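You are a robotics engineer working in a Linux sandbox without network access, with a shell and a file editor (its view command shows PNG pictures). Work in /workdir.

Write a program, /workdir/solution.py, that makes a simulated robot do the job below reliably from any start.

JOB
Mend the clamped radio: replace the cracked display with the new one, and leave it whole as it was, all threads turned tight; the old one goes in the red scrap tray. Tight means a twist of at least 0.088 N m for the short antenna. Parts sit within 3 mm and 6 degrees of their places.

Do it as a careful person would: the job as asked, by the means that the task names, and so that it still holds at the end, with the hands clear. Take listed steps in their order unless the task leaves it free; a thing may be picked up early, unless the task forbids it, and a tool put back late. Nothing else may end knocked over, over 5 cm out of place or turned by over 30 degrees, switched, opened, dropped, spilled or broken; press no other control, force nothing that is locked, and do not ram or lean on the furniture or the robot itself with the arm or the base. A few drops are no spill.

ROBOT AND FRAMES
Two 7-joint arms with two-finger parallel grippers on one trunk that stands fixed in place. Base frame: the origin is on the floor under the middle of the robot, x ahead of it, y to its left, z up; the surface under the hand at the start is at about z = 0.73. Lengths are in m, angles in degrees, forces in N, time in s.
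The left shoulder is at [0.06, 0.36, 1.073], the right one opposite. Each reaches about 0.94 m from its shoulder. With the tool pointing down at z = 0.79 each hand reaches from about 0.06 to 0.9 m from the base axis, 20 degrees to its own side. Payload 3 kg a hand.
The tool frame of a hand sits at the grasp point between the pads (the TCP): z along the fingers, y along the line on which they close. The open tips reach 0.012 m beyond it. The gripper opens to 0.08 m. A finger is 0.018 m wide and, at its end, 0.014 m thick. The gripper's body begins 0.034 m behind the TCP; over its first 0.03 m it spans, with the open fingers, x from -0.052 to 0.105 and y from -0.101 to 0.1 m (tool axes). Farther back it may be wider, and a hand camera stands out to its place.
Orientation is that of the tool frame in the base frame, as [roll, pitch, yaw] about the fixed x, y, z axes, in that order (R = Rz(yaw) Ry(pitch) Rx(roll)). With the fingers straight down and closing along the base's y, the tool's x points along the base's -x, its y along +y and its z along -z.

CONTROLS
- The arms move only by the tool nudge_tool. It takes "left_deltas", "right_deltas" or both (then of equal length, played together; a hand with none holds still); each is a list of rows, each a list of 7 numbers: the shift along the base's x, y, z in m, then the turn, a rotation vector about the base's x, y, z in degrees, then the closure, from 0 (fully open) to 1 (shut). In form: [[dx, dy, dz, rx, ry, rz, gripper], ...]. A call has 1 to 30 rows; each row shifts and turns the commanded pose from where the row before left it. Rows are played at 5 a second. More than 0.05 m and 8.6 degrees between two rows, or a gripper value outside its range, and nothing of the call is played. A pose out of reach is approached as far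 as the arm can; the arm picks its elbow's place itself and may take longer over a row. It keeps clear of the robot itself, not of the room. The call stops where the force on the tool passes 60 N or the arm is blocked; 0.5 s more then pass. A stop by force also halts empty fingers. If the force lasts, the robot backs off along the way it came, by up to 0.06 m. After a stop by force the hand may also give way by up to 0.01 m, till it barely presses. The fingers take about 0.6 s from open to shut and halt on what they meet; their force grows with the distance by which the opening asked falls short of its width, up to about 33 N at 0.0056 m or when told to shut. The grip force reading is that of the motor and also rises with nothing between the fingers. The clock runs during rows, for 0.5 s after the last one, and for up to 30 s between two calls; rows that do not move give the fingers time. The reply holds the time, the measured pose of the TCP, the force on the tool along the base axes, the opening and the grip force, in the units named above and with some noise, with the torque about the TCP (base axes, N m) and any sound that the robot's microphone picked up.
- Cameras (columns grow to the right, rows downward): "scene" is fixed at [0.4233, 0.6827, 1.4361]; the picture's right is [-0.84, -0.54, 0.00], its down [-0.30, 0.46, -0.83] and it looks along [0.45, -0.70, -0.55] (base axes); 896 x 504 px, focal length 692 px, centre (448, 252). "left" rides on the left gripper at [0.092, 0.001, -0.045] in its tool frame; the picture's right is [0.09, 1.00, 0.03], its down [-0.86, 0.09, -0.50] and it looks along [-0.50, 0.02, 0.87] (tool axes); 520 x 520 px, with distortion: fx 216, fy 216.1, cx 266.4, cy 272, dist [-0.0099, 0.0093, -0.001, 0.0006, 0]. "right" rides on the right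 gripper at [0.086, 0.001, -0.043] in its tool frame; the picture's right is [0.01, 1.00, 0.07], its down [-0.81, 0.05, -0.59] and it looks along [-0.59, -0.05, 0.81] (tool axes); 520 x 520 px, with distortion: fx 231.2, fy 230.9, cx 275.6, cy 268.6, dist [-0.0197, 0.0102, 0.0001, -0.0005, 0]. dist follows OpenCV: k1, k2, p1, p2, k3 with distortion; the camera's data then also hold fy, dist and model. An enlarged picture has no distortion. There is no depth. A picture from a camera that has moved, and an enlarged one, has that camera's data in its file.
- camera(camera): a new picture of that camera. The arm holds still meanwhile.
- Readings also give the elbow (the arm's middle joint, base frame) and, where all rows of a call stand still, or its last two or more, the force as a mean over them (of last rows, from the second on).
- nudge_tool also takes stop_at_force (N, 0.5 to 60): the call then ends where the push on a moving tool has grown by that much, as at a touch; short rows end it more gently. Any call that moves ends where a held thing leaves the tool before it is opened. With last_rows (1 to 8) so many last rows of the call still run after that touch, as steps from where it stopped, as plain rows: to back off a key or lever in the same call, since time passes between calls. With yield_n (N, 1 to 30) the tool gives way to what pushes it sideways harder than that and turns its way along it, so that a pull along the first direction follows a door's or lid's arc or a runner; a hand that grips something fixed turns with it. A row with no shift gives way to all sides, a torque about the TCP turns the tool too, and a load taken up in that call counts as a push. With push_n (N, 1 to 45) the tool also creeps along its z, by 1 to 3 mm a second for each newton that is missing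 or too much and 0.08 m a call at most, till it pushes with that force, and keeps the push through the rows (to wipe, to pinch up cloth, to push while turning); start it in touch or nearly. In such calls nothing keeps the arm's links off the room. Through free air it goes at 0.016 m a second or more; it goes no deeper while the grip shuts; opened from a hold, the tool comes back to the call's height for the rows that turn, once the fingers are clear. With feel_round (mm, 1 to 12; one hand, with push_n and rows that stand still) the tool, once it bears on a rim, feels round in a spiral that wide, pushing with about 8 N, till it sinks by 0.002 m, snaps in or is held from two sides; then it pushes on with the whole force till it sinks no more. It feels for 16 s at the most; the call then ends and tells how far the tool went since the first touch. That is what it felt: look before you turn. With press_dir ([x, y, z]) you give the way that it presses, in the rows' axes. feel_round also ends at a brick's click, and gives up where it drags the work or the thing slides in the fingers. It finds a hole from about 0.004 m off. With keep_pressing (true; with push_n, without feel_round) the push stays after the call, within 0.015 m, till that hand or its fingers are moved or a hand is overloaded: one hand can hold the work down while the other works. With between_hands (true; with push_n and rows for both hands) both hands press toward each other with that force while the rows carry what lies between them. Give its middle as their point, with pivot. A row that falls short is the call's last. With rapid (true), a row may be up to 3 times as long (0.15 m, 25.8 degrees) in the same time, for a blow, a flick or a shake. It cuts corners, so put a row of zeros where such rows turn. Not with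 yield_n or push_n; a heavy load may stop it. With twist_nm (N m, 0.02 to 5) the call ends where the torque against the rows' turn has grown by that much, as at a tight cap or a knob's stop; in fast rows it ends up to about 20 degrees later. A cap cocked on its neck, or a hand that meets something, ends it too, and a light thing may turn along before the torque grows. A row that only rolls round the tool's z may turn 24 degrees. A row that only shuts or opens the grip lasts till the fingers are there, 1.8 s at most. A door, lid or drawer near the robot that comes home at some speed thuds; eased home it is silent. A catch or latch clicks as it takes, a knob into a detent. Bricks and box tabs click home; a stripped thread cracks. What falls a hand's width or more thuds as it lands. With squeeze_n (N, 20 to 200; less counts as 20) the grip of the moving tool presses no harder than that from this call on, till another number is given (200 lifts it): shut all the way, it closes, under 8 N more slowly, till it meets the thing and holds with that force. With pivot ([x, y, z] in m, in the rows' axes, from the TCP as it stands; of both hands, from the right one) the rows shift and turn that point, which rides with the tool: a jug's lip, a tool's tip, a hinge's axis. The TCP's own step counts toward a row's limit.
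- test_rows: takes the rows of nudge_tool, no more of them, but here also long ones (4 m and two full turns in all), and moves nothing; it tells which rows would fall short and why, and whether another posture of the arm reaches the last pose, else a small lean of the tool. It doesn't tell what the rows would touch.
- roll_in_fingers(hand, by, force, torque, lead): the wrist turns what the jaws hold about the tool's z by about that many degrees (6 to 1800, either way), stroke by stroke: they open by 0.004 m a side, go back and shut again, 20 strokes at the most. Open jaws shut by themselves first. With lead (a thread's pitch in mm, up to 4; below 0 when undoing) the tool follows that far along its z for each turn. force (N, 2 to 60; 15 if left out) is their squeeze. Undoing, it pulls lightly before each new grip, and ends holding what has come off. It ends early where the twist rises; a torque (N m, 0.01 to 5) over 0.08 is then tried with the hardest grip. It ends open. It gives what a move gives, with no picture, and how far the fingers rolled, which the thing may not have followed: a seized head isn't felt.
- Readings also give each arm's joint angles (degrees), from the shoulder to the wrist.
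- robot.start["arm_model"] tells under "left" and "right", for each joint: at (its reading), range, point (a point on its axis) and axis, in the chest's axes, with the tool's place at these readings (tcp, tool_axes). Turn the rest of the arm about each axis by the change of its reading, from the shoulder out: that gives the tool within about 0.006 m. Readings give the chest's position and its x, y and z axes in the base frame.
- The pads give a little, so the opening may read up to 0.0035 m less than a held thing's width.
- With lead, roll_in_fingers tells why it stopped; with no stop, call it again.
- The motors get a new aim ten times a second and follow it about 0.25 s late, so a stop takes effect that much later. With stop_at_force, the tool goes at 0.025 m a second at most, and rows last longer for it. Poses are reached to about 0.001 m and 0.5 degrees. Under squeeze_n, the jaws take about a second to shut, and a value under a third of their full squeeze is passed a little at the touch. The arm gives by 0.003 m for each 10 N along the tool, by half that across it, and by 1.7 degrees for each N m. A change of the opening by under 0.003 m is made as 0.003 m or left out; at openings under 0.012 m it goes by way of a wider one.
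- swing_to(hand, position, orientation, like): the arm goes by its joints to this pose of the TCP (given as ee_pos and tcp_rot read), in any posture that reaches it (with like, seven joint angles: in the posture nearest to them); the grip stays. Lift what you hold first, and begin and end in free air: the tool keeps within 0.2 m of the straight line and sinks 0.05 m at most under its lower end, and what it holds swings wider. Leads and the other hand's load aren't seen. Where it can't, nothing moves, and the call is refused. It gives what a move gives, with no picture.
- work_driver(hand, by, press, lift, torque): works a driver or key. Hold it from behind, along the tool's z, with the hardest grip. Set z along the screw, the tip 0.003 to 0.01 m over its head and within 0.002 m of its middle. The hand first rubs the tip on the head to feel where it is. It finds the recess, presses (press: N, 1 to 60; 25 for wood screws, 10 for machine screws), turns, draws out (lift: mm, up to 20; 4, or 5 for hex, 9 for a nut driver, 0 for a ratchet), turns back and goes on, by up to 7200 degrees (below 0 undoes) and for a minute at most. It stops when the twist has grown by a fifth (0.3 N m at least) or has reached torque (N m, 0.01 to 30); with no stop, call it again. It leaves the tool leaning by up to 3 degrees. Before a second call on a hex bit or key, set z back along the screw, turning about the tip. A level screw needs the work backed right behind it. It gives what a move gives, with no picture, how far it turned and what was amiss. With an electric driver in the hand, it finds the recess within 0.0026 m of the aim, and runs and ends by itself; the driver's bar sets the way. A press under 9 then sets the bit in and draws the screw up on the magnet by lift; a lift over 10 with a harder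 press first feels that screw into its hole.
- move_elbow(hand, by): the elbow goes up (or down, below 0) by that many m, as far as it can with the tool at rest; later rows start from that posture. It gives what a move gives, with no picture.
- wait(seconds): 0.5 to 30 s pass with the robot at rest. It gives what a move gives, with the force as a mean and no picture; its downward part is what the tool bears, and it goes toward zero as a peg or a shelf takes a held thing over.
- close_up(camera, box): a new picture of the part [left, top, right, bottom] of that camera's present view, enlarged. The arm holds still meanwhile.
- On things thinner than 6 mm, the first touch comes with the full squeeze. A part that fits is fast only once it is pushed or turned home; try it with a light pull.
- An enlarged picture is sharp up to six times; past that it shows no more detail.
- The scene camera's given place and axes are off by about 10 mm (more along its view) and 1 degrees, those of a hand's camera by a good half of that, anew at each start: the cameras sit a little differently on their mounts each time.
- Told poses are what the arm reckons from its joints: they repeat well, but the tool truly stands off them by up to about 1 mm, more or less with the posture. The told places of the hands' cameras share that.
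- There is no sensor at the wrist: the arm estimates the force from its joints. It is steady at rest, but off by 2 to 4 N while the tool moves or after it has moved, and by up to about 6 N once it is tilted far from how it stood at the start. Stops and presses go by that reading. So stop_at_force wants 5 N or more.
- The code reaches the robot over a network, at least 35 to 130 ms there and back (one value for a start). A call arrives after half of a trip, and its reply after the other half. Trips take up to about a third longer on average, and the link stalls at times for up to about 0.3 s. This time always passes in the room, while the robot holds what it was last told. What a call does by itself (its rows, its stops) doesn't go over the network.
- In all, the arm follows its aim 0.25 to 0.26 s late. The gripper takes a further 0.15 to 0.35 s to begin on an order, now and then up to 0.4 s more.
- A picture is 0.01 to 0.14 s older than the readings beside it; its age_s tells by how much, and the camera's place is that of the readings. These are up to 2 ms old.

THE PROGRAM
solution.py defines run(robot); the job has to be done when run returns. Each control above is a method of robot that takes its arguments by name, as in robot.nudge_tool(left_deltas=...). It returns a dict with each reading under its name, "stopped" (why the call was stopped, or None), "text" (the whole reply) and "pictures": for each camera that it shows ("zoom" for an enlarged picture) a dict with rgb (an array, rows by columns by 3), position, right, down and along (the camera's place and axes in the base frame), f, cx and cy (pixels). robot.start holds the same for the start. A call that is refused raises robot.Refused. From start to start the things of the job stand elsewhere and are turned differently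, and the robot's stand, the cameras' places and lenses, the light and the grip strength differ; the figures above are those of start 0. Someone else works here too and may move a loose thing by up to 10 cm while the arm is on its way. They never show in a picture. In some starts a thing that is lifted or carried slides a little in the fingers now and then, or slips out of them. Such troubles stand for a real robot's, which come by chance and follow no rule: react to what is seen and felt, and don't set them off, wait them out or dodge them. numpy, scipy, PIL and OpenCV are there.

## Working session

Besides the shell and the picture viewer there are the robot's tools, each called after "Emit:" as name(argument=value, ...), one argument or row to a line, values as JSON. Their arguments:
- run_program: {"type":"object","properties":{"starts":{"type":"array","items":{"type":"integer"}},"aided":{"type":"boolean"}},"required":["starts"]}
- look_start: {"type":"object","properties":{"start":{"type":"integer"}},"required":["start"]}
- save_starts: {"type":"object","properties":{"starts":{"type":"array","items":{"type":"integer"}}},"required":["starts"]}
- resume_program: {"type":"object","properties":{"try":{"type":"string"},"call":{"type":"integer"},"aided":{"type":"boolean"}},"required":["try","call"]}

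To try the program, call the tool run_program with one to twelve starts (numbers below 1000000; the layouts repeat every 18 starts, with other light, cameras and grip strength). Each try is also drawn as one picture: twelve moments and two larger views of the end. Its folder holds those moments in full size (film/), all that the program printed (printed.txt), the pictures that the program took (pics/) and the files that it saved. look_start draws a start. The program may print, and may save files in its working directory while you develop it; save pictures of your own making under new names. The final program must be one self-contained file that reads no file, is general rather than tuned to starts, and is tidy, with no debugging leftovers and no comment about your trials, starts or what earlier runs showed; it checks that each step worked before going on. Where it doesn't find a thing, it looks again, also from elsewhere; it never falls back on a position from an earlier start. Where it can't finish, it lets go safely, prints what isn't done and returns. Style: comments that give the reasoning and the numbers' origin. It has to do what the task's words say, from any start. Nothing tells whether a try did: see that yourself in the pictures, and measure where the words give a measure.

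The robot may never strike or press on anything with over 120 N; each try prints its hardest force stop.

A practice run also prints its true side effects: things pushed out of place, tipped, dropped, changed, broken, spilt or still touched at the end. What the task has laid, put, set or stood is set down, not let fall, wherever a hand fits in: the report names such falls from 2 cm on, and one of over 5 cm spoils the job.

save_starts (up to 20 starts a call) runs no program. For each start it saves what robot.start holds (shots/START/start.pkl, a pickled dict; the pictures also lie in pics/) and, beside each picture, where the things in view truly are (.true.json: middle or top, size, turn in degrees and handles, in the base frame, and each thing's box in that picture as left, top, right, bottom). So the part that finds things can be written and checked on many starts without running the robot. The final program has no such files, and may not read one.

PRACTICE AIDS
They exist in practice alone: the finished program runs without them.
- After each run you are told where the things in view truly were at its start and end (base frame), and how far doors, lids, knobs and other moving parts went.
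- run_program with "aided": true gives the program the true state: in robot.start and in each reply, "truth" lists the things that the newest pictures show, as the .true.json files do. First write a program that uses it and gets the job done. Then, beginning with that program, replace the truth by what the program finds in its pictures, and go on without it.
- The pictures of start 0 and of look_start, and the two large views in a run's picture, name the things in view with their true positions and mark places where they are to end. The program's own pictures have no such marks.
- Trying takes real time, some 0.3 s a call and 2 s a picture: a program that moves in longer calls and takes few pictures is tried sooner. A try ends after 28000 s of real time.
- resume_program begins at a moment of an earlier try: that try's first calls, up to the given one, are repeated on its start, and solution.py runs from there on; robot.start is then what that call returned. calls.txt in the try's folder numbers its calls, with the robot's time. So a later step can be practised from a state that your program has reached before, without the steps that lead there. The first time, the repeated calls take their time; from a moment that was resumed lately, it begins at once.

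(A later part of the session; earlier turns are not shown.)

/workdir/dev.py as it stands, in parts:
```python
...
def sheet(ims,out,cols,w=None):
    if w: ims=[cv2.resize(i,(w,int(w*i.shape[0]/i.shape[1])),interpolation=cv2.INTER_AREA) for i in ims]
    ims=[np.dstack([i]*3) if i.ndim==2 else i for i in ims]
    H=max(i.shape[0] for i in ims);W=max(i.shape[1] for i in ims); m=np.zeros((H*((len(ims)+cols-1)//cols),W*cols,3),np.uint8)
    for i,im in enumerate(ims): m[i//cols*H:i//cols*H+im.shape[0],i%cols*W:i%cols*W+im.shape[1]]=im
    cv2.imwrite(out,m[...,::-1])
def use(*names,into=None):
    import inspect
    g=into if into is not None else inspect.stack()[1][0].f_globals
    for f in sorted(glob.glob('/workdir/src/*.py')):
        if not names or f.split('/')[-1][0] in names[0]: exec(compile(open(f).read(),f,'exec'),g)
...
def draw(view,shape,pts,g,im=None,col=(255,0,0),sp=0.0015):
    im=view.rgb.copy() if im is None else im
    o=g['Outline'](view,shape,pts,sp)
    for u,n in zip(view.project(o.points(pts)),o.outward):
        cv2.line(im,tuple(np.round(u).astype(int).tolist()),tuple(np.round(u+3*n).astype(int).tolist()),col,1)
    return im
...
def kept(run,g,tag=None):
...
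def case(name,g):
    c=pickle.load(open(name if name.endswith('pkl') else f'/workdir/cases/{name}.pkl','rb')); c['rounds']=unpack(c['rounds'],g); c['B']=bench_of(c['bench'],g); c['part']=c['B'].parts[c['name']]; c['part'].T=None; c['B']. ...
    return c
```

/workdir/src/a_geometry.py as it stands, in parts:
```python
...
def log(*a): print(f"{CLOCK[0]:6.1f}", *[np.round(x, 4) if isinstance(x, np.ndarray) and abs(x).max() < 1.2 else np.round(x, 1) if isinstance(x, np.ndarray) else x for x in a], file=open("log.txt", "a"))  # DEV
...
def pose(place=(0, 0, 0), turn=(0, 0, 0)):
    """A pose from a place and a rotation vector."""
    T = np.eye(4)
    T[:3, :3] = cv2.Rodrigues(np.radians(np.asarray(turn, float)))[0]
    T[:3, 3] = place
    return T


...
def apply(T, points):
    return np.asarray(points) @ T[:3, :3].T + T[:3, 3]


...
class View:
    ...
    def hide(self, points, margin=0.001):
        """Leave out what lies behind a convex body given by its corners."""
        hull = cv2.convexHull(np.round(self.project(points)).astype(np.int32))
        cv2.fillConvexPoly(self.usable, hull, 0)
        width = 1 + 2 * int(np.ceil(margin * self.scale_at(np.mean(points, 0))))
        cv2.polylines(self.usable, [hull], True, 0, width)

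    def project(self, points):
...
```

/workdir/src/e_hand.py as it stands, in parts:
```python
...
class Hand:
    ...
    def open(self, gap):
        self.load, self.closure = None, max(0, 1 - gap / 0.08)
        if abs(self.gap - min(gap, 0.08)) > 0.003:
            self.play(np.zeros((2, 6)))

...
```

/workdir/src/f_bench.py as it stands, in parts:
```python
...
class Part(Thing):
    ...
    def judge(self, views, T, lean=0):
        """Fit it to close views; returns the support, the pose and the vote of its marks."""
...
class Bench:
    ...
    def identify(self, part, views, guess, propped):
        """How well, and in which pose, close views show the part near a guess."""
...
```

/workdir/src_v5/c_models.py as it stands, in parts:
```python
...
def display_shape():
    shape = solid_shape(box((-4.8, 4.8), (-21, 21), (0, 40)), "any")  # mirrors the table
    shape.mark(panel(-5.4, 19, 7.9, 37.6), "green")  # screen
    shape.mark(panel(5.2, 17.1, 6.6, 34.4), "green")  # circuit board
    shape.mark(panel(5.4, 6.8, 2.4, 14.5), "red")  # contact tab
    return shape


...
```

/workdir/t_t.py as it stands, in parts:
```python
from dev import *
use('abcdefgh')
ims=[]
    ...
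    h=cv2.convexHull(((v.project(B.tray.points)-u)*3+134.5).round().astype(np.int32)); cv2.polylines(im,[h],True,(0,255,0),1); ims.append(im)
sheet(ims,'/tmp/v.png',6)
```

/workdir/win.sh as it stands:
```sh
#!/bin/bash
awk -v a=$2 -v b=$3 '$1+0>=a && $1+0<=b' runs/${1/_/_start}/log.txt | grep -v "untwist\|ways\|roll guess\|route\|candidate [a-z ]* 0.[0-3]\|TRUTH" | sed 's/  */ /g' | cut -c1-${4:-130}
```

```bash
cd /workdir && cat dev.py; ./win.sh 033_28 410 500 150 | grep -v "candidate\|ways"; ./win.sh 033_28 1025 1100 150 | grep -v "candidate\|ways"; grep "force on the tool\|60 N" runs/033_start28/log.txt
```

```text
import pickle,cv2,glob,numpy as np
def load(f):
    d=pickle.load(open(f,'rb'))
    for e in d['log']: e['pic']['rgb']=cv2.imdecode(e['pic']['rgb'],1)
    return d
def sheet(ims,out,cols,w=None):
    if w: ims=[cv2.resize(i,(w,int(w*i.shape[0]/i.shape[1])),interpolation=cv2.INTER_AREA) for i in ims]
    ims=[np.dstack([i]*3) if i.ndim==2 else i for i in ims]
    H=max(i.shape[0] for i in ims);W=max(i.shape[1] for i in ims); m=np.zeros((H*((len(ims)+cols-1)//cols),W*cols,3),np.uint8)
    for i,im in enumerate(ims): m[i//cols*H:i//cols*H+im.shape[0],i%cols*W:i%cols*W+im.shape[1]]=im
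    cv2.imwrite(out,m[...,::-1])
def use(*names,into=None):
    import inspect
    g=into if into is not None else inspect.stack()[1][0].f_globals
    for f in sorted(glob.glob('/workdir/src/*.py')):
        if not names or f.split('/')[-1][0] in names[0]: exec(compile(open(f).read(),f,'exec'),g)
def sets(pat='runs/01[01]_*/data.pkl'): return sorted(glob.glob(pat),key=lambda f:int(f.split('start')[1].split('/')[0]))
np.set_printoptions(precision=4,suppress=True,linewidth=200)
def draw(view,shape,pts,g,im=None,col=(255,0,0),sp=0.0015):
    im=view.rgb.copy() if im is None else im
    o=g['Outline'](view,shape,pts,sp)
    for u,n in zip(view.project(o.points(pts)),o.outward):
        cv2.line(im,tuple(np.round(u).astype(int).tolist()),tuple(np.round(u+3*n).astype(int).tolist()),col,1)
    return im
def views_of(f,g,tags,side=None):
    C=pickle.load(open('/workdir/cal.pkl','rb')); d=load(f); out=[]
    for e in d['log']:
        if e['tag'] in tags and side in (None,e['side']):
            v=g['View'](e['pic'],C[f,e['side']]); T=g['pose'](e['p']); T[:3,:3]=e['R']
            for b in g['finger_bodies'](e['gap']): v.hide(g['apply'](T,b))
            out.append(v)
    return out,d['truth']
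def kept(run,g,tag=None):
    def un(x):
        if isinstance(x,dict) and 'VIEW' in x:
            v=g['View'].__new__(g['View']); v.__dict__.update(x['VIEW']); v.rgb=cv2.imdecode(v.rgb,1); v.usable=cv2.imdecode(v.usable,0); return v
        return [un(y) for y in x] if isinstance(x,list) else x
    f=open(f'{run}/keep.pkl','rb')
    while True:
        try: t,c,x=pickle.load(f)
        except EOFError: return
        if tag in (None,t): yield t,c,un(x)
def thaw(run,g,k=-1):
    s=min(kept(run,g,'bench'),key=lambda e:abs(e[1]-k))[2]
    def mk(cls,d): o=g[cls].__new__(g[cls]); o.__dict__.update(d); return o
    B=mk('Repair',dict(radio=s['radio'],level=s['level'],table=mk('Table',s['table'])))
    for k,d in s['hands'].items():
        h=mk('Hand',d); h.load=None; h.reaches=lambda poses: True; setattr(B,k,h)
    B.things=[mk(c,{**d,'shape':mk('Shape',d['shape'])}) for c,d in s['things']]; B.parts={t.name:t for t in B.things}; B.tray=B.parts['scrap tray']
    B.failures=[]; B.hands=(B.right,B.left); B.chassis=B.parts['chassis']; B.engage=lambda h: None; g['keep']=lambda t,x:x; g['log']=print
    return B
def plan_view(B,scale=1500):
    im=np.zeros((int(.8*scale),int(1.0*scale),3),np.uint8)
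    for cloud,ch in ((B.table.clutter,0),(B.known(),1)):
        for p in cloud[np.argsort(cloud[:,2])]:
            c=[0,0,0]; c[ch]=int(min(255,80+(p[2]-B.level)*2500)); cv2.circle(im,(int((0.55-p[1])*scale),int((1.1-p[0])*scale)),3,c,-1)
    return im
def unpack(x,g):
    if isinstance(x,dict) and 'VIEW' in x:
        v=g['View'].__new__(g['View']); v.__dict__.update(x['VIEW']); v.rgb=cv2.imdecode(v.rgb,1); v.usable=cv2.imdecode(v.usable,0); return v
    return [unpack(y,g) for y in x] if isinstance(x,(list,tuple)) else x
def bench_of(s,g):
    def mk(cls,d): o=g[cls].__new__(g[cls]); o.__dict__.update(d); return o
    B=mk('Repair',dict(radio=s['radio'],level=s['level'],table=mk('Table',s['table'])))
    for k,d in s['hands'].items():
        h=mk('Hand',d); h.load=None; h.reaches=lambda poses: True; setattr(B,k,h)
    B.things=[mk(c,{**d,'shape':mk('Shape',d['shape'])}) for c,d in s['things']]; B.parts={t.name:t for t in B.things}; B.tray=B.parts['scrap tray']
    B.failures=[]; B.hands=(B.right,B.left); B.chassis=B.parts['chassis']; B.engage=lambda h: None; g['keep']=lambda t,x:x; g['log']=lambda *a:None
    return B
def case(name,g):
    c=pickle.load(open(name if name.endswith('pkl') else f'/workdir/cases/{name}.pkl','rb')); c['rounds']=unpack(c['rounds'],g); c['B']=bench_of(c['bench'],g); c['part']=c['B'].parts[c['name']]; c['part'].T=None; c['B'].fixtures=c['fix']
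    return c
 411.0 locate cracked display 0.71 [0.4915 0.0189 0.6989]
 434.8 plan cracked display 722 9.9
 434.8 pick cracked display left [0.51 0.0163 0.709 ] [ -0. 0. -98.]
 442.6 still cracked display 0.9 [ 0.7429 -0.8665 0. ] 0.2
 452.0 close cracked display 0.037 0.0373 1
 453.1 plan cracked display 11 9.9
 453.1 placing cracked display left [ 0.62 -0.0586 0.7123] [ -0. 0. -150.]
 457.3 hold cracked display 0.84 [-0.0696 0.4499 0.3992] [-0.1 0.2 -0.3]
 457.3 still scrap tray 0.42 [ -1.7 -20.9 0. ] 20.8
 461.0 set down cracked display 18.2
 461.0 RECOVER the scrap tray is not where it should be
 461.0 plan cracked display 10 8.2
 461.0 placing cracked display left [0.5296 0.0401 0.7092] [ -0. 0. -90.]
 464.8 hold cracked display 0.86 [-0.1014 0.0028 0.0605] [-0. -0.2 -0.1]
 469.7 set down cracked display -0.6
 472.1 still cracked display 0.85 [-0.0938 -0.0608 0. ] 0.0
 488.7 tray size [0.0926 0.0992 0.022 ]
 488.7 locate scrap tray 0.73 [ 0.6285 -0.0957 0.6934]
 498.9 plan cracked display 627 9.1
 498.9 pick cracked display left [0.5299 0.0398 0.709 ] [ -0. -0. -90.]
1027.2 locate channel knob 0.68 [0.7046 0.316 0.7005]
1038.0 plan channel knob 331 9.3
1038.0 pick channel knob left [0.7105 0.3092 0.7086] [ 0. -0. 41.]
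1043.8 still channel knob 0.83 [-0.1508 -1.1522 0. ] 1.6
1051.3 close channel knob 0.018 0.018 1
1052.5 plan channel knob 17 9.3
1052.5 placing channel knob left [0.48 0.29 0.7081] [ -0. 0. -165.]
1063.9 hold channel knob 0.8 [ 0.2911 -0. -0.4326] [-0. -0. -0.]
1068.6 set down channel knob 0.1
1071.0 still channel knob 0.94 [-0.9929 -0.3406 0. ] 0.3
1080.3 plan channel knob 660 4.5
1080.3 pick channel knob left [0.4785 0.2949 0.7086] [-29. -8. -75.]
1087.3 still channel knob 0.72 [-1.8 0.4 0. ] 0.0
1093.7 close channel knob 0.013 0.0141 1
1094.9 short: left hand would fall short: row 5, 6, 7 (row 5: joint 5, 6 at its end (1 is at the shoulder); short by 0.015 m and 20.0 degrees; another
1094.9 short: left hand would fall short: row 5, 6, 7 (row 5: joint 5, 6 at its end (1 is at the shoulder); short by 0.012 m and 16.0 degrees; another
1094.9 plan channel knob 19 4.2
1094.9 placing channel knob left [0.4965 0.1639 0.7098] [ 43. -25. -120.]
1112.0 !! None stopped in row 10 (left hand): the force on the tool passed its limit at 74 N (the reading [0.4892 0.2127 0.7124]
1174.9 !! snap stopped in row 17 (left hand): the force on the tool changed by as much as was asked; the  [0.6222 0.1529 0.8695]
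1267.4 !! snap stopped in row 18 (left hand): the force on the tool changed by as much as was asked; the  [0.6261 0.1347 0.8668]
```

```bash
cd /workdir && cat win.sh; awk '$1>=1093 && $1<=1130' runs/033_start28/log.txt | cut -c1-260; awk '$2>=1093 && $2<=1113' runs/033_start28/calls.txt | cut -c1-150; awk '$1>=425 && $1<=458' runs/033_start28/log.txt | cut -c1-200; grep "tray size\|locate scrap" runs/033_start28/log.txt
```

```text
#!/bin/bash
awk -v a=$2 -v b=$3 '$1+0>=a && $1+0<=b' runs/${1/_/_start}/log.txt | grep -v "untwist\|ways\|roll guess\|route\|candidate [a-z ]* 0.[0-3]\|TRUTH" | sed 's/  */ /g' | cut -c1-${4:-130}
1093.7 close channel knob 0.013 0.0141 1
1094.9 short: left hand would fall short: row 5, 6, 7 (row 5: joint 5, 6 at its end (1 is at the shoulder); short by 0.015 m and 20.0 degrees; another posture of th [   0.5    0.1    0.8   35.4  -35.4 -135. ]
1094.9 short: left hand would fall short: row 5, 6, 7 (row 5: joint 5, 6 at its end (1 is at the shoulder); short by 0.012 m and 16.0 degrees; another posture of th [   0.5    0.1    0.8   31.8  -31.8 -135. ]
1094.9 plan channel knob 19 4.2
1094.9 placing channel knob left [0.4965 0.1639 0.7098] [  43.  -25. -120.]
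1094.9 route 3 3 3 3 3 3 3 3 3 3 3 3 3 3 3 3 3 3 3 3 3 3 3 3 3 3 3 3 3 9 9 9 9 9 9 9 9 9 9 9 9 9 9 9 9 9 9 9 9 9 9 3 3 3 3 3 5
1112.0 !! None stopped in row 10 (left hand): the force on the tool passed its limit at 74 N (the reading [0.4892 0.2127 0.7124]
1112.0 roll guess [22.] -128 [110.5, 84.7, -50.4, 133.2, 120.2, 19.3, -172.7] [0.4965 0.1639 0.7448]
1112.0 off 0.059025919976744036 28.41824497123399 [110.5, 84.7, -50.4, 133.2, 120.2, 19.3, -172.7] [ 0.2 -1.1  3.6]
1112.0 RECOVER the left hand did not get where it was sent
1112.0 plan channel knob 19 3.2
1112.0 placing channel knob left [0.4965 0.1639 0.7098] [  43.  -25. -120.]
1112.0 route 3 3 3 3 3 3 3 5
1114.7 roll guess [22.] -54 [114.4, 85.7, -60.0, 128.8, 49.2, 38.3, -98.8] [0.4965 0.1639 0.7448]
1116.3 untwist [114.4, 85.7, -60.0] [102.9, 67.2, -54.6] 0.0005
1116.3 hold channel knob 0.45 [-1.4  0.   0.3] [0. 0. 0.]
1120.8 set down channel knob 0.6
1123.2 still channel knob 0.67 [-0.8 -2.6  0. ] 0.0
1123.2   ways [0.59 0.38 0.2  0.2  0.24 0.24] [ 0.  -0.4  0.   0.   0.   0. ]
1123.2 pick channel knob left [0.4986 0.1674 0.7074] [-0.  0. 15.]
1129.7 roll guess [84.] 39 [89.8, 44.1, -59.1, 134.6, 66.7, 40.5, -5.7] [0.4986 0.1674 0.7934]
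653 1093.7 s nudge_tool
654 1094.9 s nudge_tool
655 1095.1 s test_rows
656 1095.2 s test_rows
657 1095.3 s test_rows
658 1102.0 s nudge_tool
659 1108.7 s nudge_tool
660 1109.5 s nudge_tool
661 1112.0 s nudge_tool
662 1112.1 s test_rows
 434.8 untwist [-1.0, -22.4, -29.7] [-16.1, -20.1, -12.4] 0.0008
 434.8 plan cracked display 722 9.9
 434.8 pick cracked display left [0.51   0.0163 0.709 ] [ -0.   0. -98.]
 442.6 still cracked display 0.9 [ 0.7429 -0.8665  0.    ] 0.2
 442.6   ways [0.69 0.5  0.47 0.47 0.17 0.17 0.16 0.21] [ 1.1  0.   0.2  0.3 -0.5 -0.5 -0.1  0. ]
 452.0 close cracked display 0.037 0.0373 1
 453.1 plan cracked display 11 9.9
 453.1 placing cracked display left [ 0.62   -0.0586  0.7123] [  -0.    0. -150.]
 453.1 route 4 9 9 9 9 9 9 9 9
 457.3 hold cracked display 0.84 [-0.0696  0.4499  0.3992] [-0.1  0.2 -0.3]
 457.3 still scrap tray 0.42 [ -1.7 -20.9   0. ] 20.8
  56.4 tray size [0.0901 0.0986 0.022 ]
  56.4 locate scrap tray 0.87 [ 0.62   -0.0586  0.6934]
 488.7 tray size [0.0926 0.0992 0.022 ]
 488.7 locate scrap tray 0.73 [ 0.6285 -0.0957  0.6934]
```

```bash
cd /workdir && grep -h "still scrap" runs/0[23]*/log.txt | awk '{print $5}' | sort -n | tr '\n' ' '; cat > t_s.py <<'E'
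from dev import *
use('abcdefgh'); G=globals(); import sys
ims=[]
for run in sorted(glob.glob('runs/03[13]_*')+glob.glob('runs/029_*')):
    if not any('seat' in l and 'display' in l for l in open(run+'/log.txt')): continue
    for _,t,(name,pts,home,rises,views) in kept(run,G,'seat'):
        if 'display' not in name: continue
        sh=display_shape(); sh.points=pts
        pickle.dump((sh.points,home,rises,[vars(v) for v in views]),open(f'cases/seat_{run[5:]}_{t:.0f}.pk','wb'))
        print(run,t)
        for v in views:
            im=draw(v,sh,apply(home,pts),G,sp=0.003); cv2.putText(im,f'{run[5:]} {t:.0f}',(5,25),0,0.8,(255,255,0),2); ims.append(im)
sheet(ims[-24:],'/tmp/v.png',6,300)
E
python t_s.py
```

```text
0.1 0.13 0.14 0.15 0.16 0.16 0.19 0.24 0.27 0.42 0.53 0.55 0.66 0.69 0.73 0.73 0.74 0.75 0.76 0.76 0.77 0.77 0.77 0.77 0.78 0.8 0.8 0.81 0.81 0.81 0.82 0.82 0.82 0.86 0.86 0.87 0.88 0.89 0.89 0.91 0.92 0.93 0.93 0.93 0.94 0.94 0.94 0.95 0.95 0.95 0.95 0.96 0.96 0.96 0.96 0.96 0.96 0.96 0.97 0.97 0.97 0.97 0.98 0.98 0.98 0.98 0.98 0.99 1.0 runs/029_start10 941.9
runs/029_start11 857.8
runs/029_start14 848.2
runs/029_start15 751.6
runs/029_start16 875.1
runs/029_start17 596.2
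runs/029_start4 1195.3
runs/029_start5 801.6
runs/031_start10 399.6
runs/031_start16 924.0
runs/031_start8 426.7
runs/031_start9 427.3
runs/033_start22 705.5
runs/033_start23 416.0
runs/033_start27 426.3
runs/033_start32 506.7
runs/033_start32 677.6
runs/033_start32 791.6
```

View /tmp/v.png

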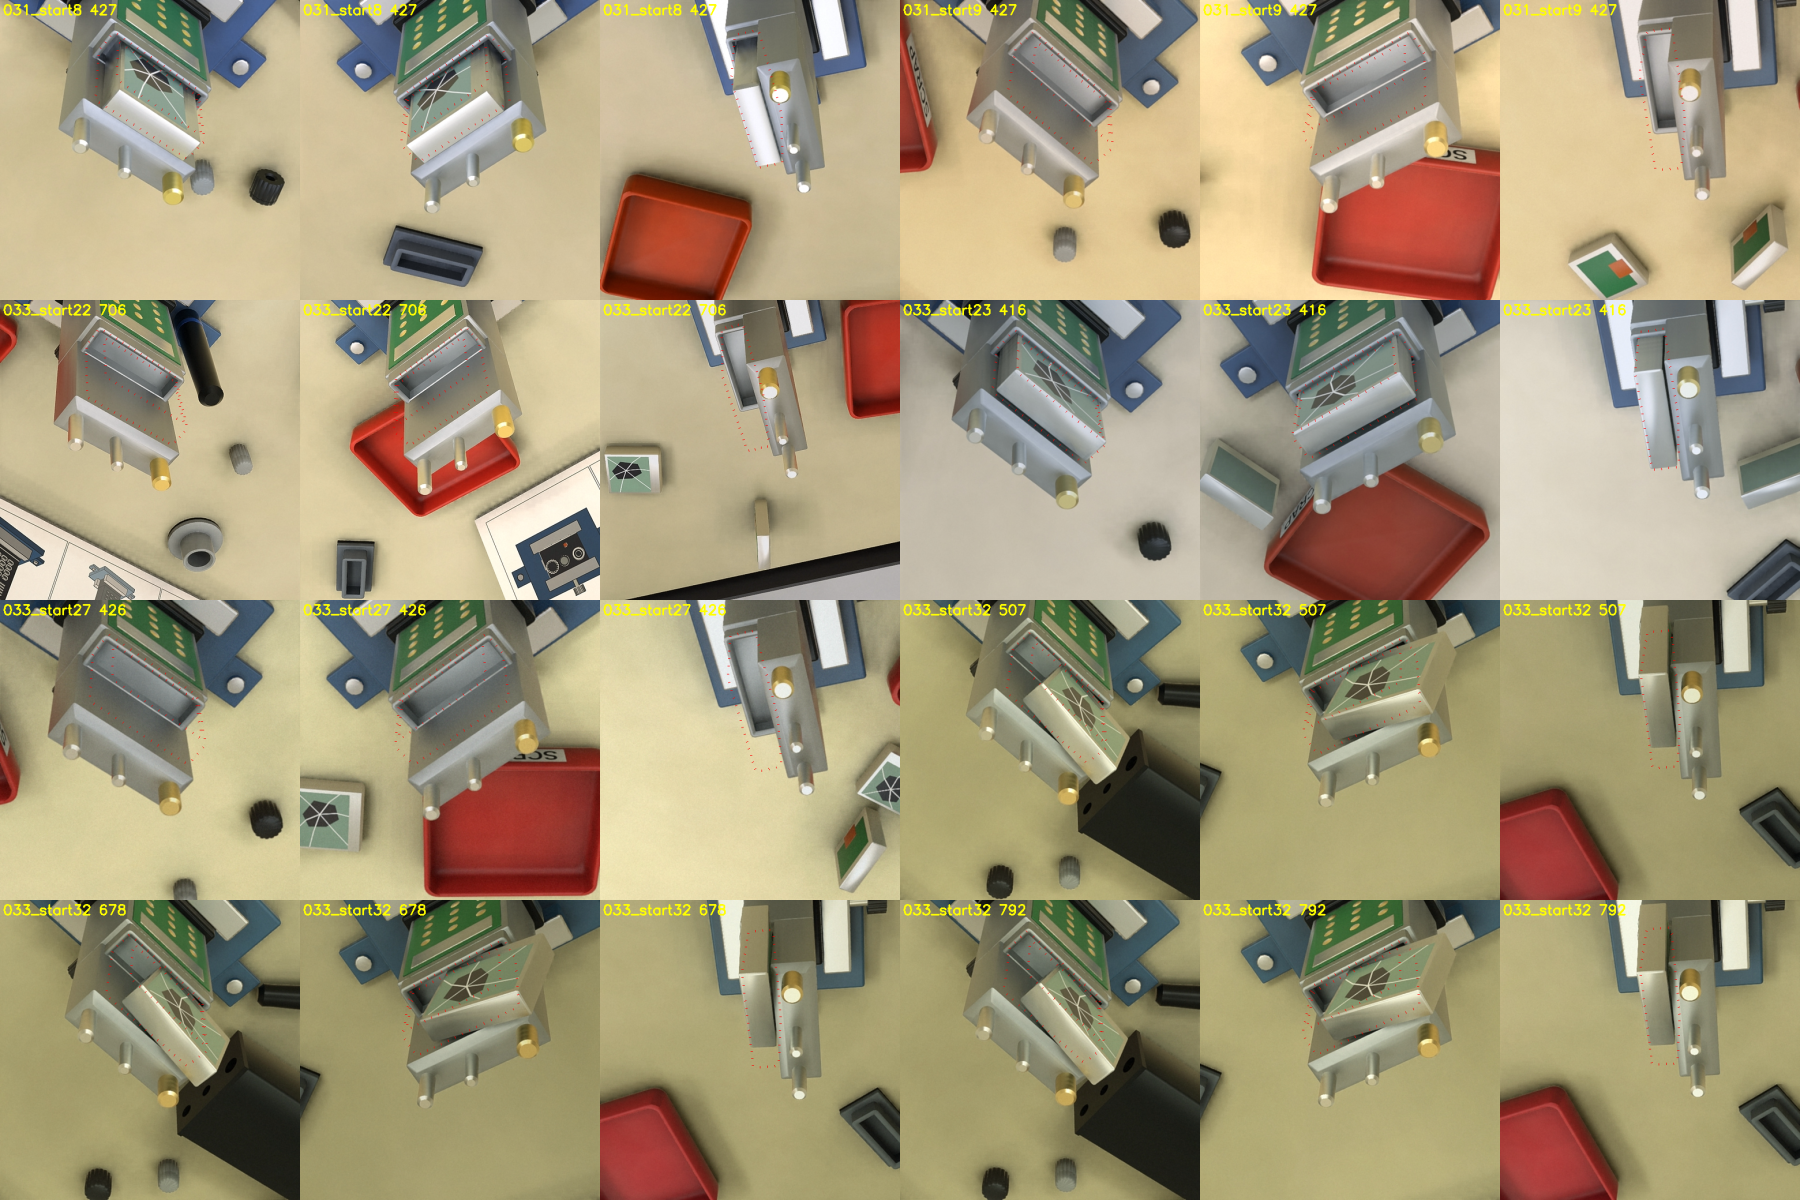

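```bash
cd /workdir && cat t_p.py; python - <<'E'
from dev import *
use('abcdefgh'); G=globals()
ims=[]
for run,t0,p in (('runs/033_start26',364,(0.469,-0.082,0.719)),('runs/033_start33',485,(0.563,-0.399,0.736)),('runs/033_start33',215,(0.655,-0.047,0.782))):
    for _,t,views in kept(run,G,'survey'):
        if t>t0: break
    for v in views:
        u=v.project(np.array([p]))[0].astype(int); im=np.pad(v.rgb,((600,600),(600,600),(0,0)))[u[1]+540:u[1]+660,u[0]+540:u[0]+660]
        ims.append(cv2.resize(im,(300,300),interpolation=cv2.INTER_CUBIC))
sheet(ims,'/tmp/v.png',5)
E
./win.sh 033_26 364 560 | head -30;  ./win.sh 033_33 485 700 | head -30
```

```text
"""survey views round a point (radio frame, mm) at a time: run t x y ..."""
from dev import *
use('abcdefgh')
import sys
ims=[]; A=sys.argv[1:]
for run,t0,x,y in zip(*[A[k::4] for k in range(4)]):
    K=[(t,c,v) for t,c,v in kept('runs/'+run.replace('_','_start'),globals(),'survey') if c<float(t0)+1]
    R=next(kept('runs/'+run.replace('_','_start'),globals(),'bench'))[2]['radio']; p=apply(R,[float(x)/1000,float(y)/1000,0.01])
    for v in K[-1][2]:
        u=v.project(p); ims.append(cv2.resize(cv2.getRectSubPix(v.rgb,(130,130),tuple(map(float,np.clip(u,0,519)))),(300,300),interpolation=cv2.INTER_CUBIC))
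sheet(ims,'/tmp/v.png',5)
 364.5 !! thud None [ 0.522 -0.026 0.9045]
 364.5 DROP cracked display [ 0.522 -0.026 0.9045]
 364.5 RECOVER the cracked display is not where it should be
 406.8 locate cracked display 0.27 [ 0.4479 -0.0965 0.7128]
 479.1 locate cracked display 0.27 [ 0.5161 -0.0335 0.7009]
 553.6 locate cracked display 0.3 [ 0.4736 -0.0268 0.7295]
 553.6 FAILED put the cracked display in the tray the cracked display was not found
 485.9 !! thud None [ 0.5589 -0.2486 0.8407]
 485.9 DROP cracked display [ 0.5589 -0.2486 0.8407]
 485.9 RECOVER the cracked display is not where it should be
 538.6 locate cracked display 0.33 [ 0.519 -0.2924 0.753 ]
 618.4 locate cracked display 0.31 [ 0.593 -0.2624 0.7575]
 694.4 candidate cracked display 0.4 0.0 4 [ 0.6009 -0.235 0.7433] [ 0.4737 -0.0338 -0.88 ] 2
 694.4 candidate cracked display 0.41 0.0 4 [ 0.6016 -0.2578 0.7432] [ 0.4612 0.122 -0.8788] -174
 694.4 candidate cracked display 0.41 0.0 3 [ 0.5804 -0.3006 0.7415] [ 0.0256 -0.6576 -0.7529] -88
 694.4 locate cracked display 0.35 [ 0.5926 -0.2602 0.7603]
```

View /tmp/v.png

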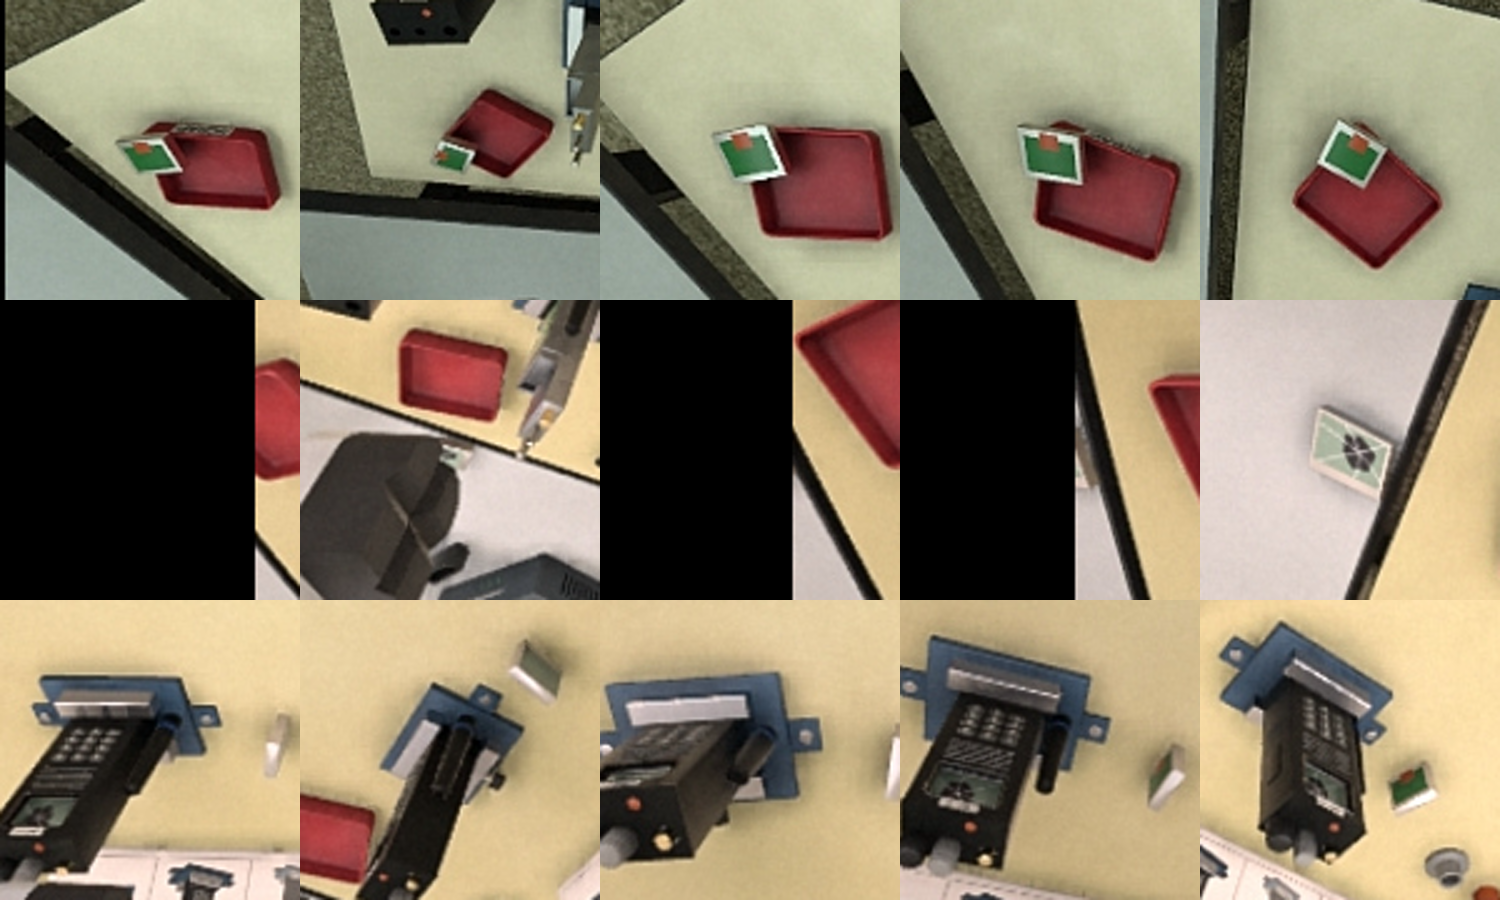

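```bash
cd /workdir && awk '$1>=215 && $1<=350' runs/033_start33/log.txt | grep "candidate\|locate" | cut -c1-110 | awk '/locate/ || /0\.6[456][0-9]* +-0\.0[345]/ || $4>0.35' | head -40; cat mkcases.py; cat t_id.py; python mkcases.py 'runs/033_*' | tail -3; ls cases | grep 033_ | tr '\n' ' '
```

```text
 257.3   candidate antenna 0.4 0.0 5 [ 0.8289 -0.0768  0.7385] [-0.2128 -0.9771  0.    ] -102
 257.3   candidate antenna 0.4 0.0 4 [ 0.8595 -0.0019  0.7385] [-0.2209 -0.9753  0.    ] -103
 257.3   candidate antenna 0.41 0.0 4 [0.8626 0.0094 0.7385] [-0.2115 -0.9774  0.    ] -102
 257.3   candidate antenna 0.4 0.0 5 [0.8628 0.0536 0.7385] [-0.2121 -0.9772 -0.    ] -102
 257.3   candidate antenna 0.23 0.0 4 [ 0.6425 -0.0427  0.7821] [0. 0. 1.] 17
 257.3   candidate antenna 0.42 0.0 5 [ 0.8406 -0.0725  0.739 ] [-0.2316 -0.9724  0.0265] 76
 257.3   candidate antenna 0.39 0.0 4 [ 0.8471 -0.0311  0.7333] [-0.2335 -0.9722  0.0183] 75
 257.3   candidate antenna 0.41 0.0 4 [ 0.8532 -0.0323  0.7372] [0.2634 0.9644 0.0227] 82
 257.3   candidate antenna 0.41 0.0 5 [0.8656 0.0233 0.7388] [0.2776 0.9605 0.0169] 71
 257.3 locate antenna 0.41 [0.8714 0.0505 0.7385]
 298.4   candidate antenna 0.42 0.0 5 [ 0.8317 -0.1095  0.7385] [ 0.2833  0.959  -0.    ] 74
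 298.4   candidate antenna 0.39 0.0 4 [ 0.8248 -0.0977  0.7385] [ 0.2428  0.9701 -0.    ] 76
 298.4   candidate antenna 0.39 0.0 4 [ 0.8395 -0.0464  0.7385] [0.2842 0.9588 0.    ] 73
 298.4   candidate antenna 0.41 0.0 4 [ 0.8298 -0.1191  0.7385] [ 0.2923  0.9563 -0.    ] 73
 298.4   candidate antenna 0.4 0.0 5 [0.8697 0.0804 0.7385] [-0.2136 -0.9769  0.    ] -102
 298.4   candidate antenna 0.4 0.0 5 [0.8652 0.063  0.7385] [0.2912 0.9567 0.    ] 73
 298.4   candidate antenna 0.41 0.0 4 [ 0.8598 -0.0027  0.7385] [ 0.2985  0.9544 -0.    ] 73
 298.4   candidate antenna 0.38 0.0 5 [ 0.6444 -0.0523  0.7821] [-0. -0. -1.] -206
 298.4   candidate antenna 0.45 0.0 5 [ 0.8414 -0.1173  0.7552] [0.2502 0.9287 0.2736] 67
 298.4   candidate antenna 0.39 0.0 4 [ 0.8229 -0.1373  0.7302] [0.2681 0.9629 0.0301] 75
 298.4   candidate antenna 0.41 0.0 4 [ 0.8437 -0.0636  0.7388] [0.2668 0.9635 0.0199] 75
 298.4   candidate antenna 0.39 0.0 4 [ 0.8249 -0.1189  0.7321] [-0.2337 -0.9721  0.022 ] -105
 298.4   candidate antenna 0.4 0.0 5 [0.8786 0.0922 0.7339] [0.2723 0.9621 0.0149] 73
 298.4   candidate antenna 0.41 0.0 5 [0.8646 0.0219 0.7396] [0.2724 0.9618 0.0286] -101
 298.4   candidate antenna 0.4 0.0 4 [ 0.8441 -0.0545  0.7403] [0.2815 0.9595 0.0105] 68
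 298.4 locate antenna 0.38 [ 0.6444 -0.0523  0.8241]
 346.2   candidate antenna 0.4 0.0 5 [ 0.8397 -0.0365  0.7385] [ 0.292   0.9564 -0.    ] 73
 346.2   candidate antenna 0.4 0.0 5 [ 0.8277 -0.0826  0.7385] [0.2924 0.9563 0.    ] 73
 346.2   candidate antenna 0.41 0.0 5 [ 0.8591 -0.0016  0.7385] [-0.219  -0.9757  0.    ] -103
 346.2   candidate antenna 0.39 0.0 5 [0.8767 0.0433 0.7385] [-0.3172 -0.9484  0.    ] -108
 346.2   candidate antenna 0.4 0.0 5 [0.8737 0.0833 0.7385] [-0.2208 -0.9753  0.    ] -103
 346.2   candidate antenna 0.39 0.0 4 [ 0.8295 -0.0864  0.7385] [0.2826 0.9592 0.    ] 74
 346.2   candidate antenna 0.39 0.0 4 [ 0.8119 -0.1541  0.7385] [0.283  0.9591 0.    ] 74
 346.2   candidate antenna 0.42 0.25 5 [ 0.719  -0.4016  0.7385] [ 0.9814 -0.1922  0.    ] -11
 346.2   candidate antenna 0.4 0.0 5 [0.8765 0.0432 0.7385] [-0.3135 -0.9496  0.    ] -108
 346.2   candidate antenna 0.25 0.0 4 [ 0.6424 -0.0437  0.7821] [0. 0. 1.] -37
 346.2   candidate antenna 0.4 0.0 5 [ 0.8463 -0.0362  0.7324] [-0.2015 -0.9785 -0.044 ] 66
 346.2   candidate antenna 0.41 0.0 5 [ 0.8397 -0.0778  0.739 ] [-0.2456 -0.9674  0.0621] 70
 346.2   candidate antenna 0.4 0.0 5 [ 0.8563 -0.056   0.7319] [-0.3357 -0.9393  0.0708] -111
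 346.2   candidate antenna 0.4 0.0 5 [0.8643 0.0206 0.7394] [ 0.2783  0.9605 -0.0006] 74
# one file per search: name, truth, bench snapshot, near, surveys and inspections
import pickle,glob,os,sys,numpy as np
os.makedirs('cases',exist_ok=True)
for run in sorted(glob.glob(sys.argv[1])):
    f=open(run+'/keep.pkl','rb'); cur=bench=lastsv=fix=None
    while True:
        try: t,c,x=pickle.load(f)
        except EOFError: break
        if t=='bench': bench=x
        if t=='near':
            if c>150 and fix is None: fix=bench['table']['clutter']
            cur=dict(near=x,bench=bench,t=c,rounds=[],fix=np.zeros((0,3)) if fix is None else fix)
        if t=='survey': lastsv=x
        if t=='inspect' and cur: cur['rounds'].append((c,lastsv,x))
        if t=='truth' and cur:
            cur['name'],cur['truth']=x
            if cur['rounds']:
                fn=f"cases/{run[5:].replace('start','')}_{cur['t']:04.0f}.pkl"; pickle.dump(cur,open(fn,'wb'))
                tr=x[1]; R=bench['radio']
                print(fn[6:-4],x[0][:9],len(cur['rounds']),tr and ((np.linalg.inv(R)@[*tr[0],1])[:3].round(3),tr[1],'fresh' if tr[4] and tr[4]>cur['t'] else 'STALE'))
            cur=None
# identify on all recorded searches: score at the true place, the best one elsewhere, rank of the true place among new guesses
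from dev import *
use('abcdefgh')
import sys,time,multiprocessing as mp
def one(f):
    cv2.setNumThreads(1)
    c=case(f,globals()); B,part=c['B'],c['part']; p=np.array(c['truth'][0]); t0=time.time()
    t,sv,(_,_,guesses,close,level)=c['rounds'][0]
    res=[]; ident=B.identify
    B.identify=lambda *a: (res.append(ident(*a)),res[-1])[1]
    B.decide(part,c['near'],guesses,close)
    d=[np.linalg.norm(apply(T,part.shape.middle)-p) for s,T in res]
    true=[(s,e,np.degrees(np.arccos(np.clip(T[2,2],-1,1)))) for (s,T),e in zip(res,d) if e<0.03]
    false=max([s for (s,T),e in zip(res,d) if e>0.03],default=0)
    B.table=Table(sv,(*B.radio[:2,3],B.level))
    e=[np.linalg.norm((apply(T,part.shape.middle)-p)[:2]) for T in B.guesses(part,sv,c['near'],12)]
    rank=next((n for n,x in enumerate(e) if x<0.02+0.012*(part.name=='housing')),'-') if p[2]>0.5 else 'floor'
    m=true and max(true)
    return f"{f[10:-4]:7s} {c['name'][:3]} "+(f'{m[0]:.2f} {m[1]*1000:.0f}mm'+(f" {m[2]:.0f}/{c['truth'][1]}"*int(abs(m[2]-c['truth'][1])>5)) if true else 'none')+f' f{false:.2f} #{rank}'
fs=sorted(f for a in sys.argv[1:] for f in glob.glob(f'cases/{a}.pkl'))
with mp.Pool(2) as P: R=P.map(one,fs,1)
R.sort(key=lambda r:r.split()[1])
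for n in range(0,len(R),4): print(' | '.join(R[n:n+4]).replace(' 0.',' .').replace('f0.','f.'))
033_33_1747 cracked d 3 (array([-0.013, -0.323,  0.006]), 90, 'STALE')
033_33_2024 volume kn 1 (array([0.003, 0.139, 0.009]), 87, 'STALE')
033_33_2059 cracked d 3 (array([-0.013, -0.323,  0.006]), 90, 'STALE')
033_19_0057.pkl 033_19_0228.pkl 033_19_0334.pkl 033_19_0368.pkl 033_19_0464.pkl 033_19_0568.pkl 033_19_0737.pkl 033_19_1002.pkl 033_19_1089.pkl 033_19_1164.pkl 033_20_0055.pkl 033_20_0220.pkl 033_20_0273.pkl 033_20_0389.pkl 033_20_0514.pkl 033_20_0671.pkl 033_20_0845.pkl 033_21_0054.pkl 033_21_0206.pkl 033_21_0347.pkl 033_21_0478.pkl 033_21_0631.pkl 033_21_0757.pkl 033_21_0842.pkl 033_21_0899.pkl 033_21_0960.pkl 033_22_0056.pkl 033_22_0220.pkl 033_22_0272.pkl 033_22_0467.pkl 033_22_0523.pkl 033_22_0706.pkl 033_22_0753.pkl 033_22_0948.pkl 033_22_0994.pkl 033_22_1165.pkl 033_22_1348.pkl 033_22_1400.pkl 033_22_1600.pkl 033_22_1646.pkl 033_22_1824.pkl 033_22_1876.pkl 033_22_2001.pkl 033_22_2164.pkl 033_22_2238.pkl 033_22_2384.pkl 033_22_2457.pkl 033_22_2604.pkl 033_22_2675.pkl 033_22_2823.pkl 033_22_2853.pkl 033_22_2984.pkl 033_22_3052.pkl 033_22_3199.pkl 033_22_3268.pkl 033_22_3402.pkl 033_22_3470.pkl 033_23_0058.pkl 033_23_0230.pkl 033_23_0321.pkl 033_23_0486.pkl 033_23_0647.pkl 033_23_0797.pkl 033_26_0056.pkl 033_26_0223.pkl 033_26_0364.pkl 033_26_0616.pkl 033_26_0662.pkl 033_26_0937.pkl 033_26_0980.pkl 033_26_1311.pkl 033_26_1342.pkl 033_26_1588.pkl 033_26_1617.pkl 033_27_0059.pkl 033_27_0236.pkl 033_27_0292.pkl 033_27_0426.pkl 033_27_0563.pkl 033_27_0771.pkl 033_28_0056.pkl 033_28_0222.pkl 033_28_0367.pkl 033_28_0549.pkl 033_28_0720.pkl 033_28_0817.pkl 033_28_0993.pkl 033_28_1190.pkl 033_29_0055.pkl 033_29_0212.pkl 033_29_0386.pkl 033_29_0618.pkl 033_29_0771.pkl 033_29_0860.pkl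 033_30_0057.pkl 033_30_0213.pkl 033_30_0356.pkl 033_30_0513.pkl 033_30_0644.pkl 033_30_0813.pkl 033_30_0846.pkl 033_30_1028.pkl 033_32_0056.pkl 033_32_0228.pkl 033_32_0286.pkl 033_32_0404.pkl 033_32_0507.pkl 033_32_0553.pkl 033_32_0678.pkl 033_32_0792.pkl 033_32_3066.pkl 033_33_0056.pkl 033_33_0226.pkl 033_33_0486.pkl 033_33_0744.pkl 033_33_0992.pkl 033_33_1039.pkl 033_33_1327.pkl 033_33_1378.pkl 033_33_1714.pkl 033_33_1747.pkl 033_33_2024.pkl 033_33_2059.pkl seat_033_start22_706.pk seat_033_start23_416.pk seat_033_start27_426.pk seat_033_start32_507.pk seat_033_start32_678.pk seat_033_start32_792.pk 
```

```bash
cd /workdir && export OMP_NUM_THREADS=1 && cat > t_h.py <<'E'
from dev import *
use('abcdefgh'); G=globals()
c=case('033_33_0226',G); B,part=c['B'],c['part']; p=np.array(c['truth'][0]); print(p, c['near'])
ims=[]
for t,sv,(_,_,guesses,close,level) in c['rounds'][:2]:
    views=close[-1]; Tt=pose(p-part.shape.middle)
    print('true',part.judge(views,Tt)[0], part.judge(views,Tt)[1][:3,3])
    s,T=B.identify(part,views,guesses[-1],False); print(s,T[:3,3])
    for v in views: v.hide(B.parts['housing'].points,0.002)
    print('true',part.judge(views,Tt)[0])
    s,T2=B.identify(part,views,guesses[-1],False); print(s,T2[:3,3])
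    for v in views:
        im=draw(v,part.shape,apply(Tt,part.shape.points),G,col=(0,255,0)); im=draw(v,part.shape,apply(T2,part.shape.points),G,im); ims.append(im)
sheet(ims,'/tmp/v.png',5,380)
E
python t_h.py
```

```text
[ 0.655 -0.047  0.782] [ 0.6532 -0.04    0.9877]
true 0.6155410504584241 [ 0.6569 -0.0468  0.74  ]
0.2264289095384756 [ 0.6426 -0.0428  0.7401]
true 0.6789465562274126
0.28983870780144516 [ 0.6467 -0.0439  0.7401]
true 0.6044307545040487 [ 0.6562 -0.0462  0.74  ]
0.2988643935331079 [ 0.644  -0.0521  0.7401]
true 0.7204956493634571
0.7216113817176211 [ 0.6564 -0.0463  0.7401]
```

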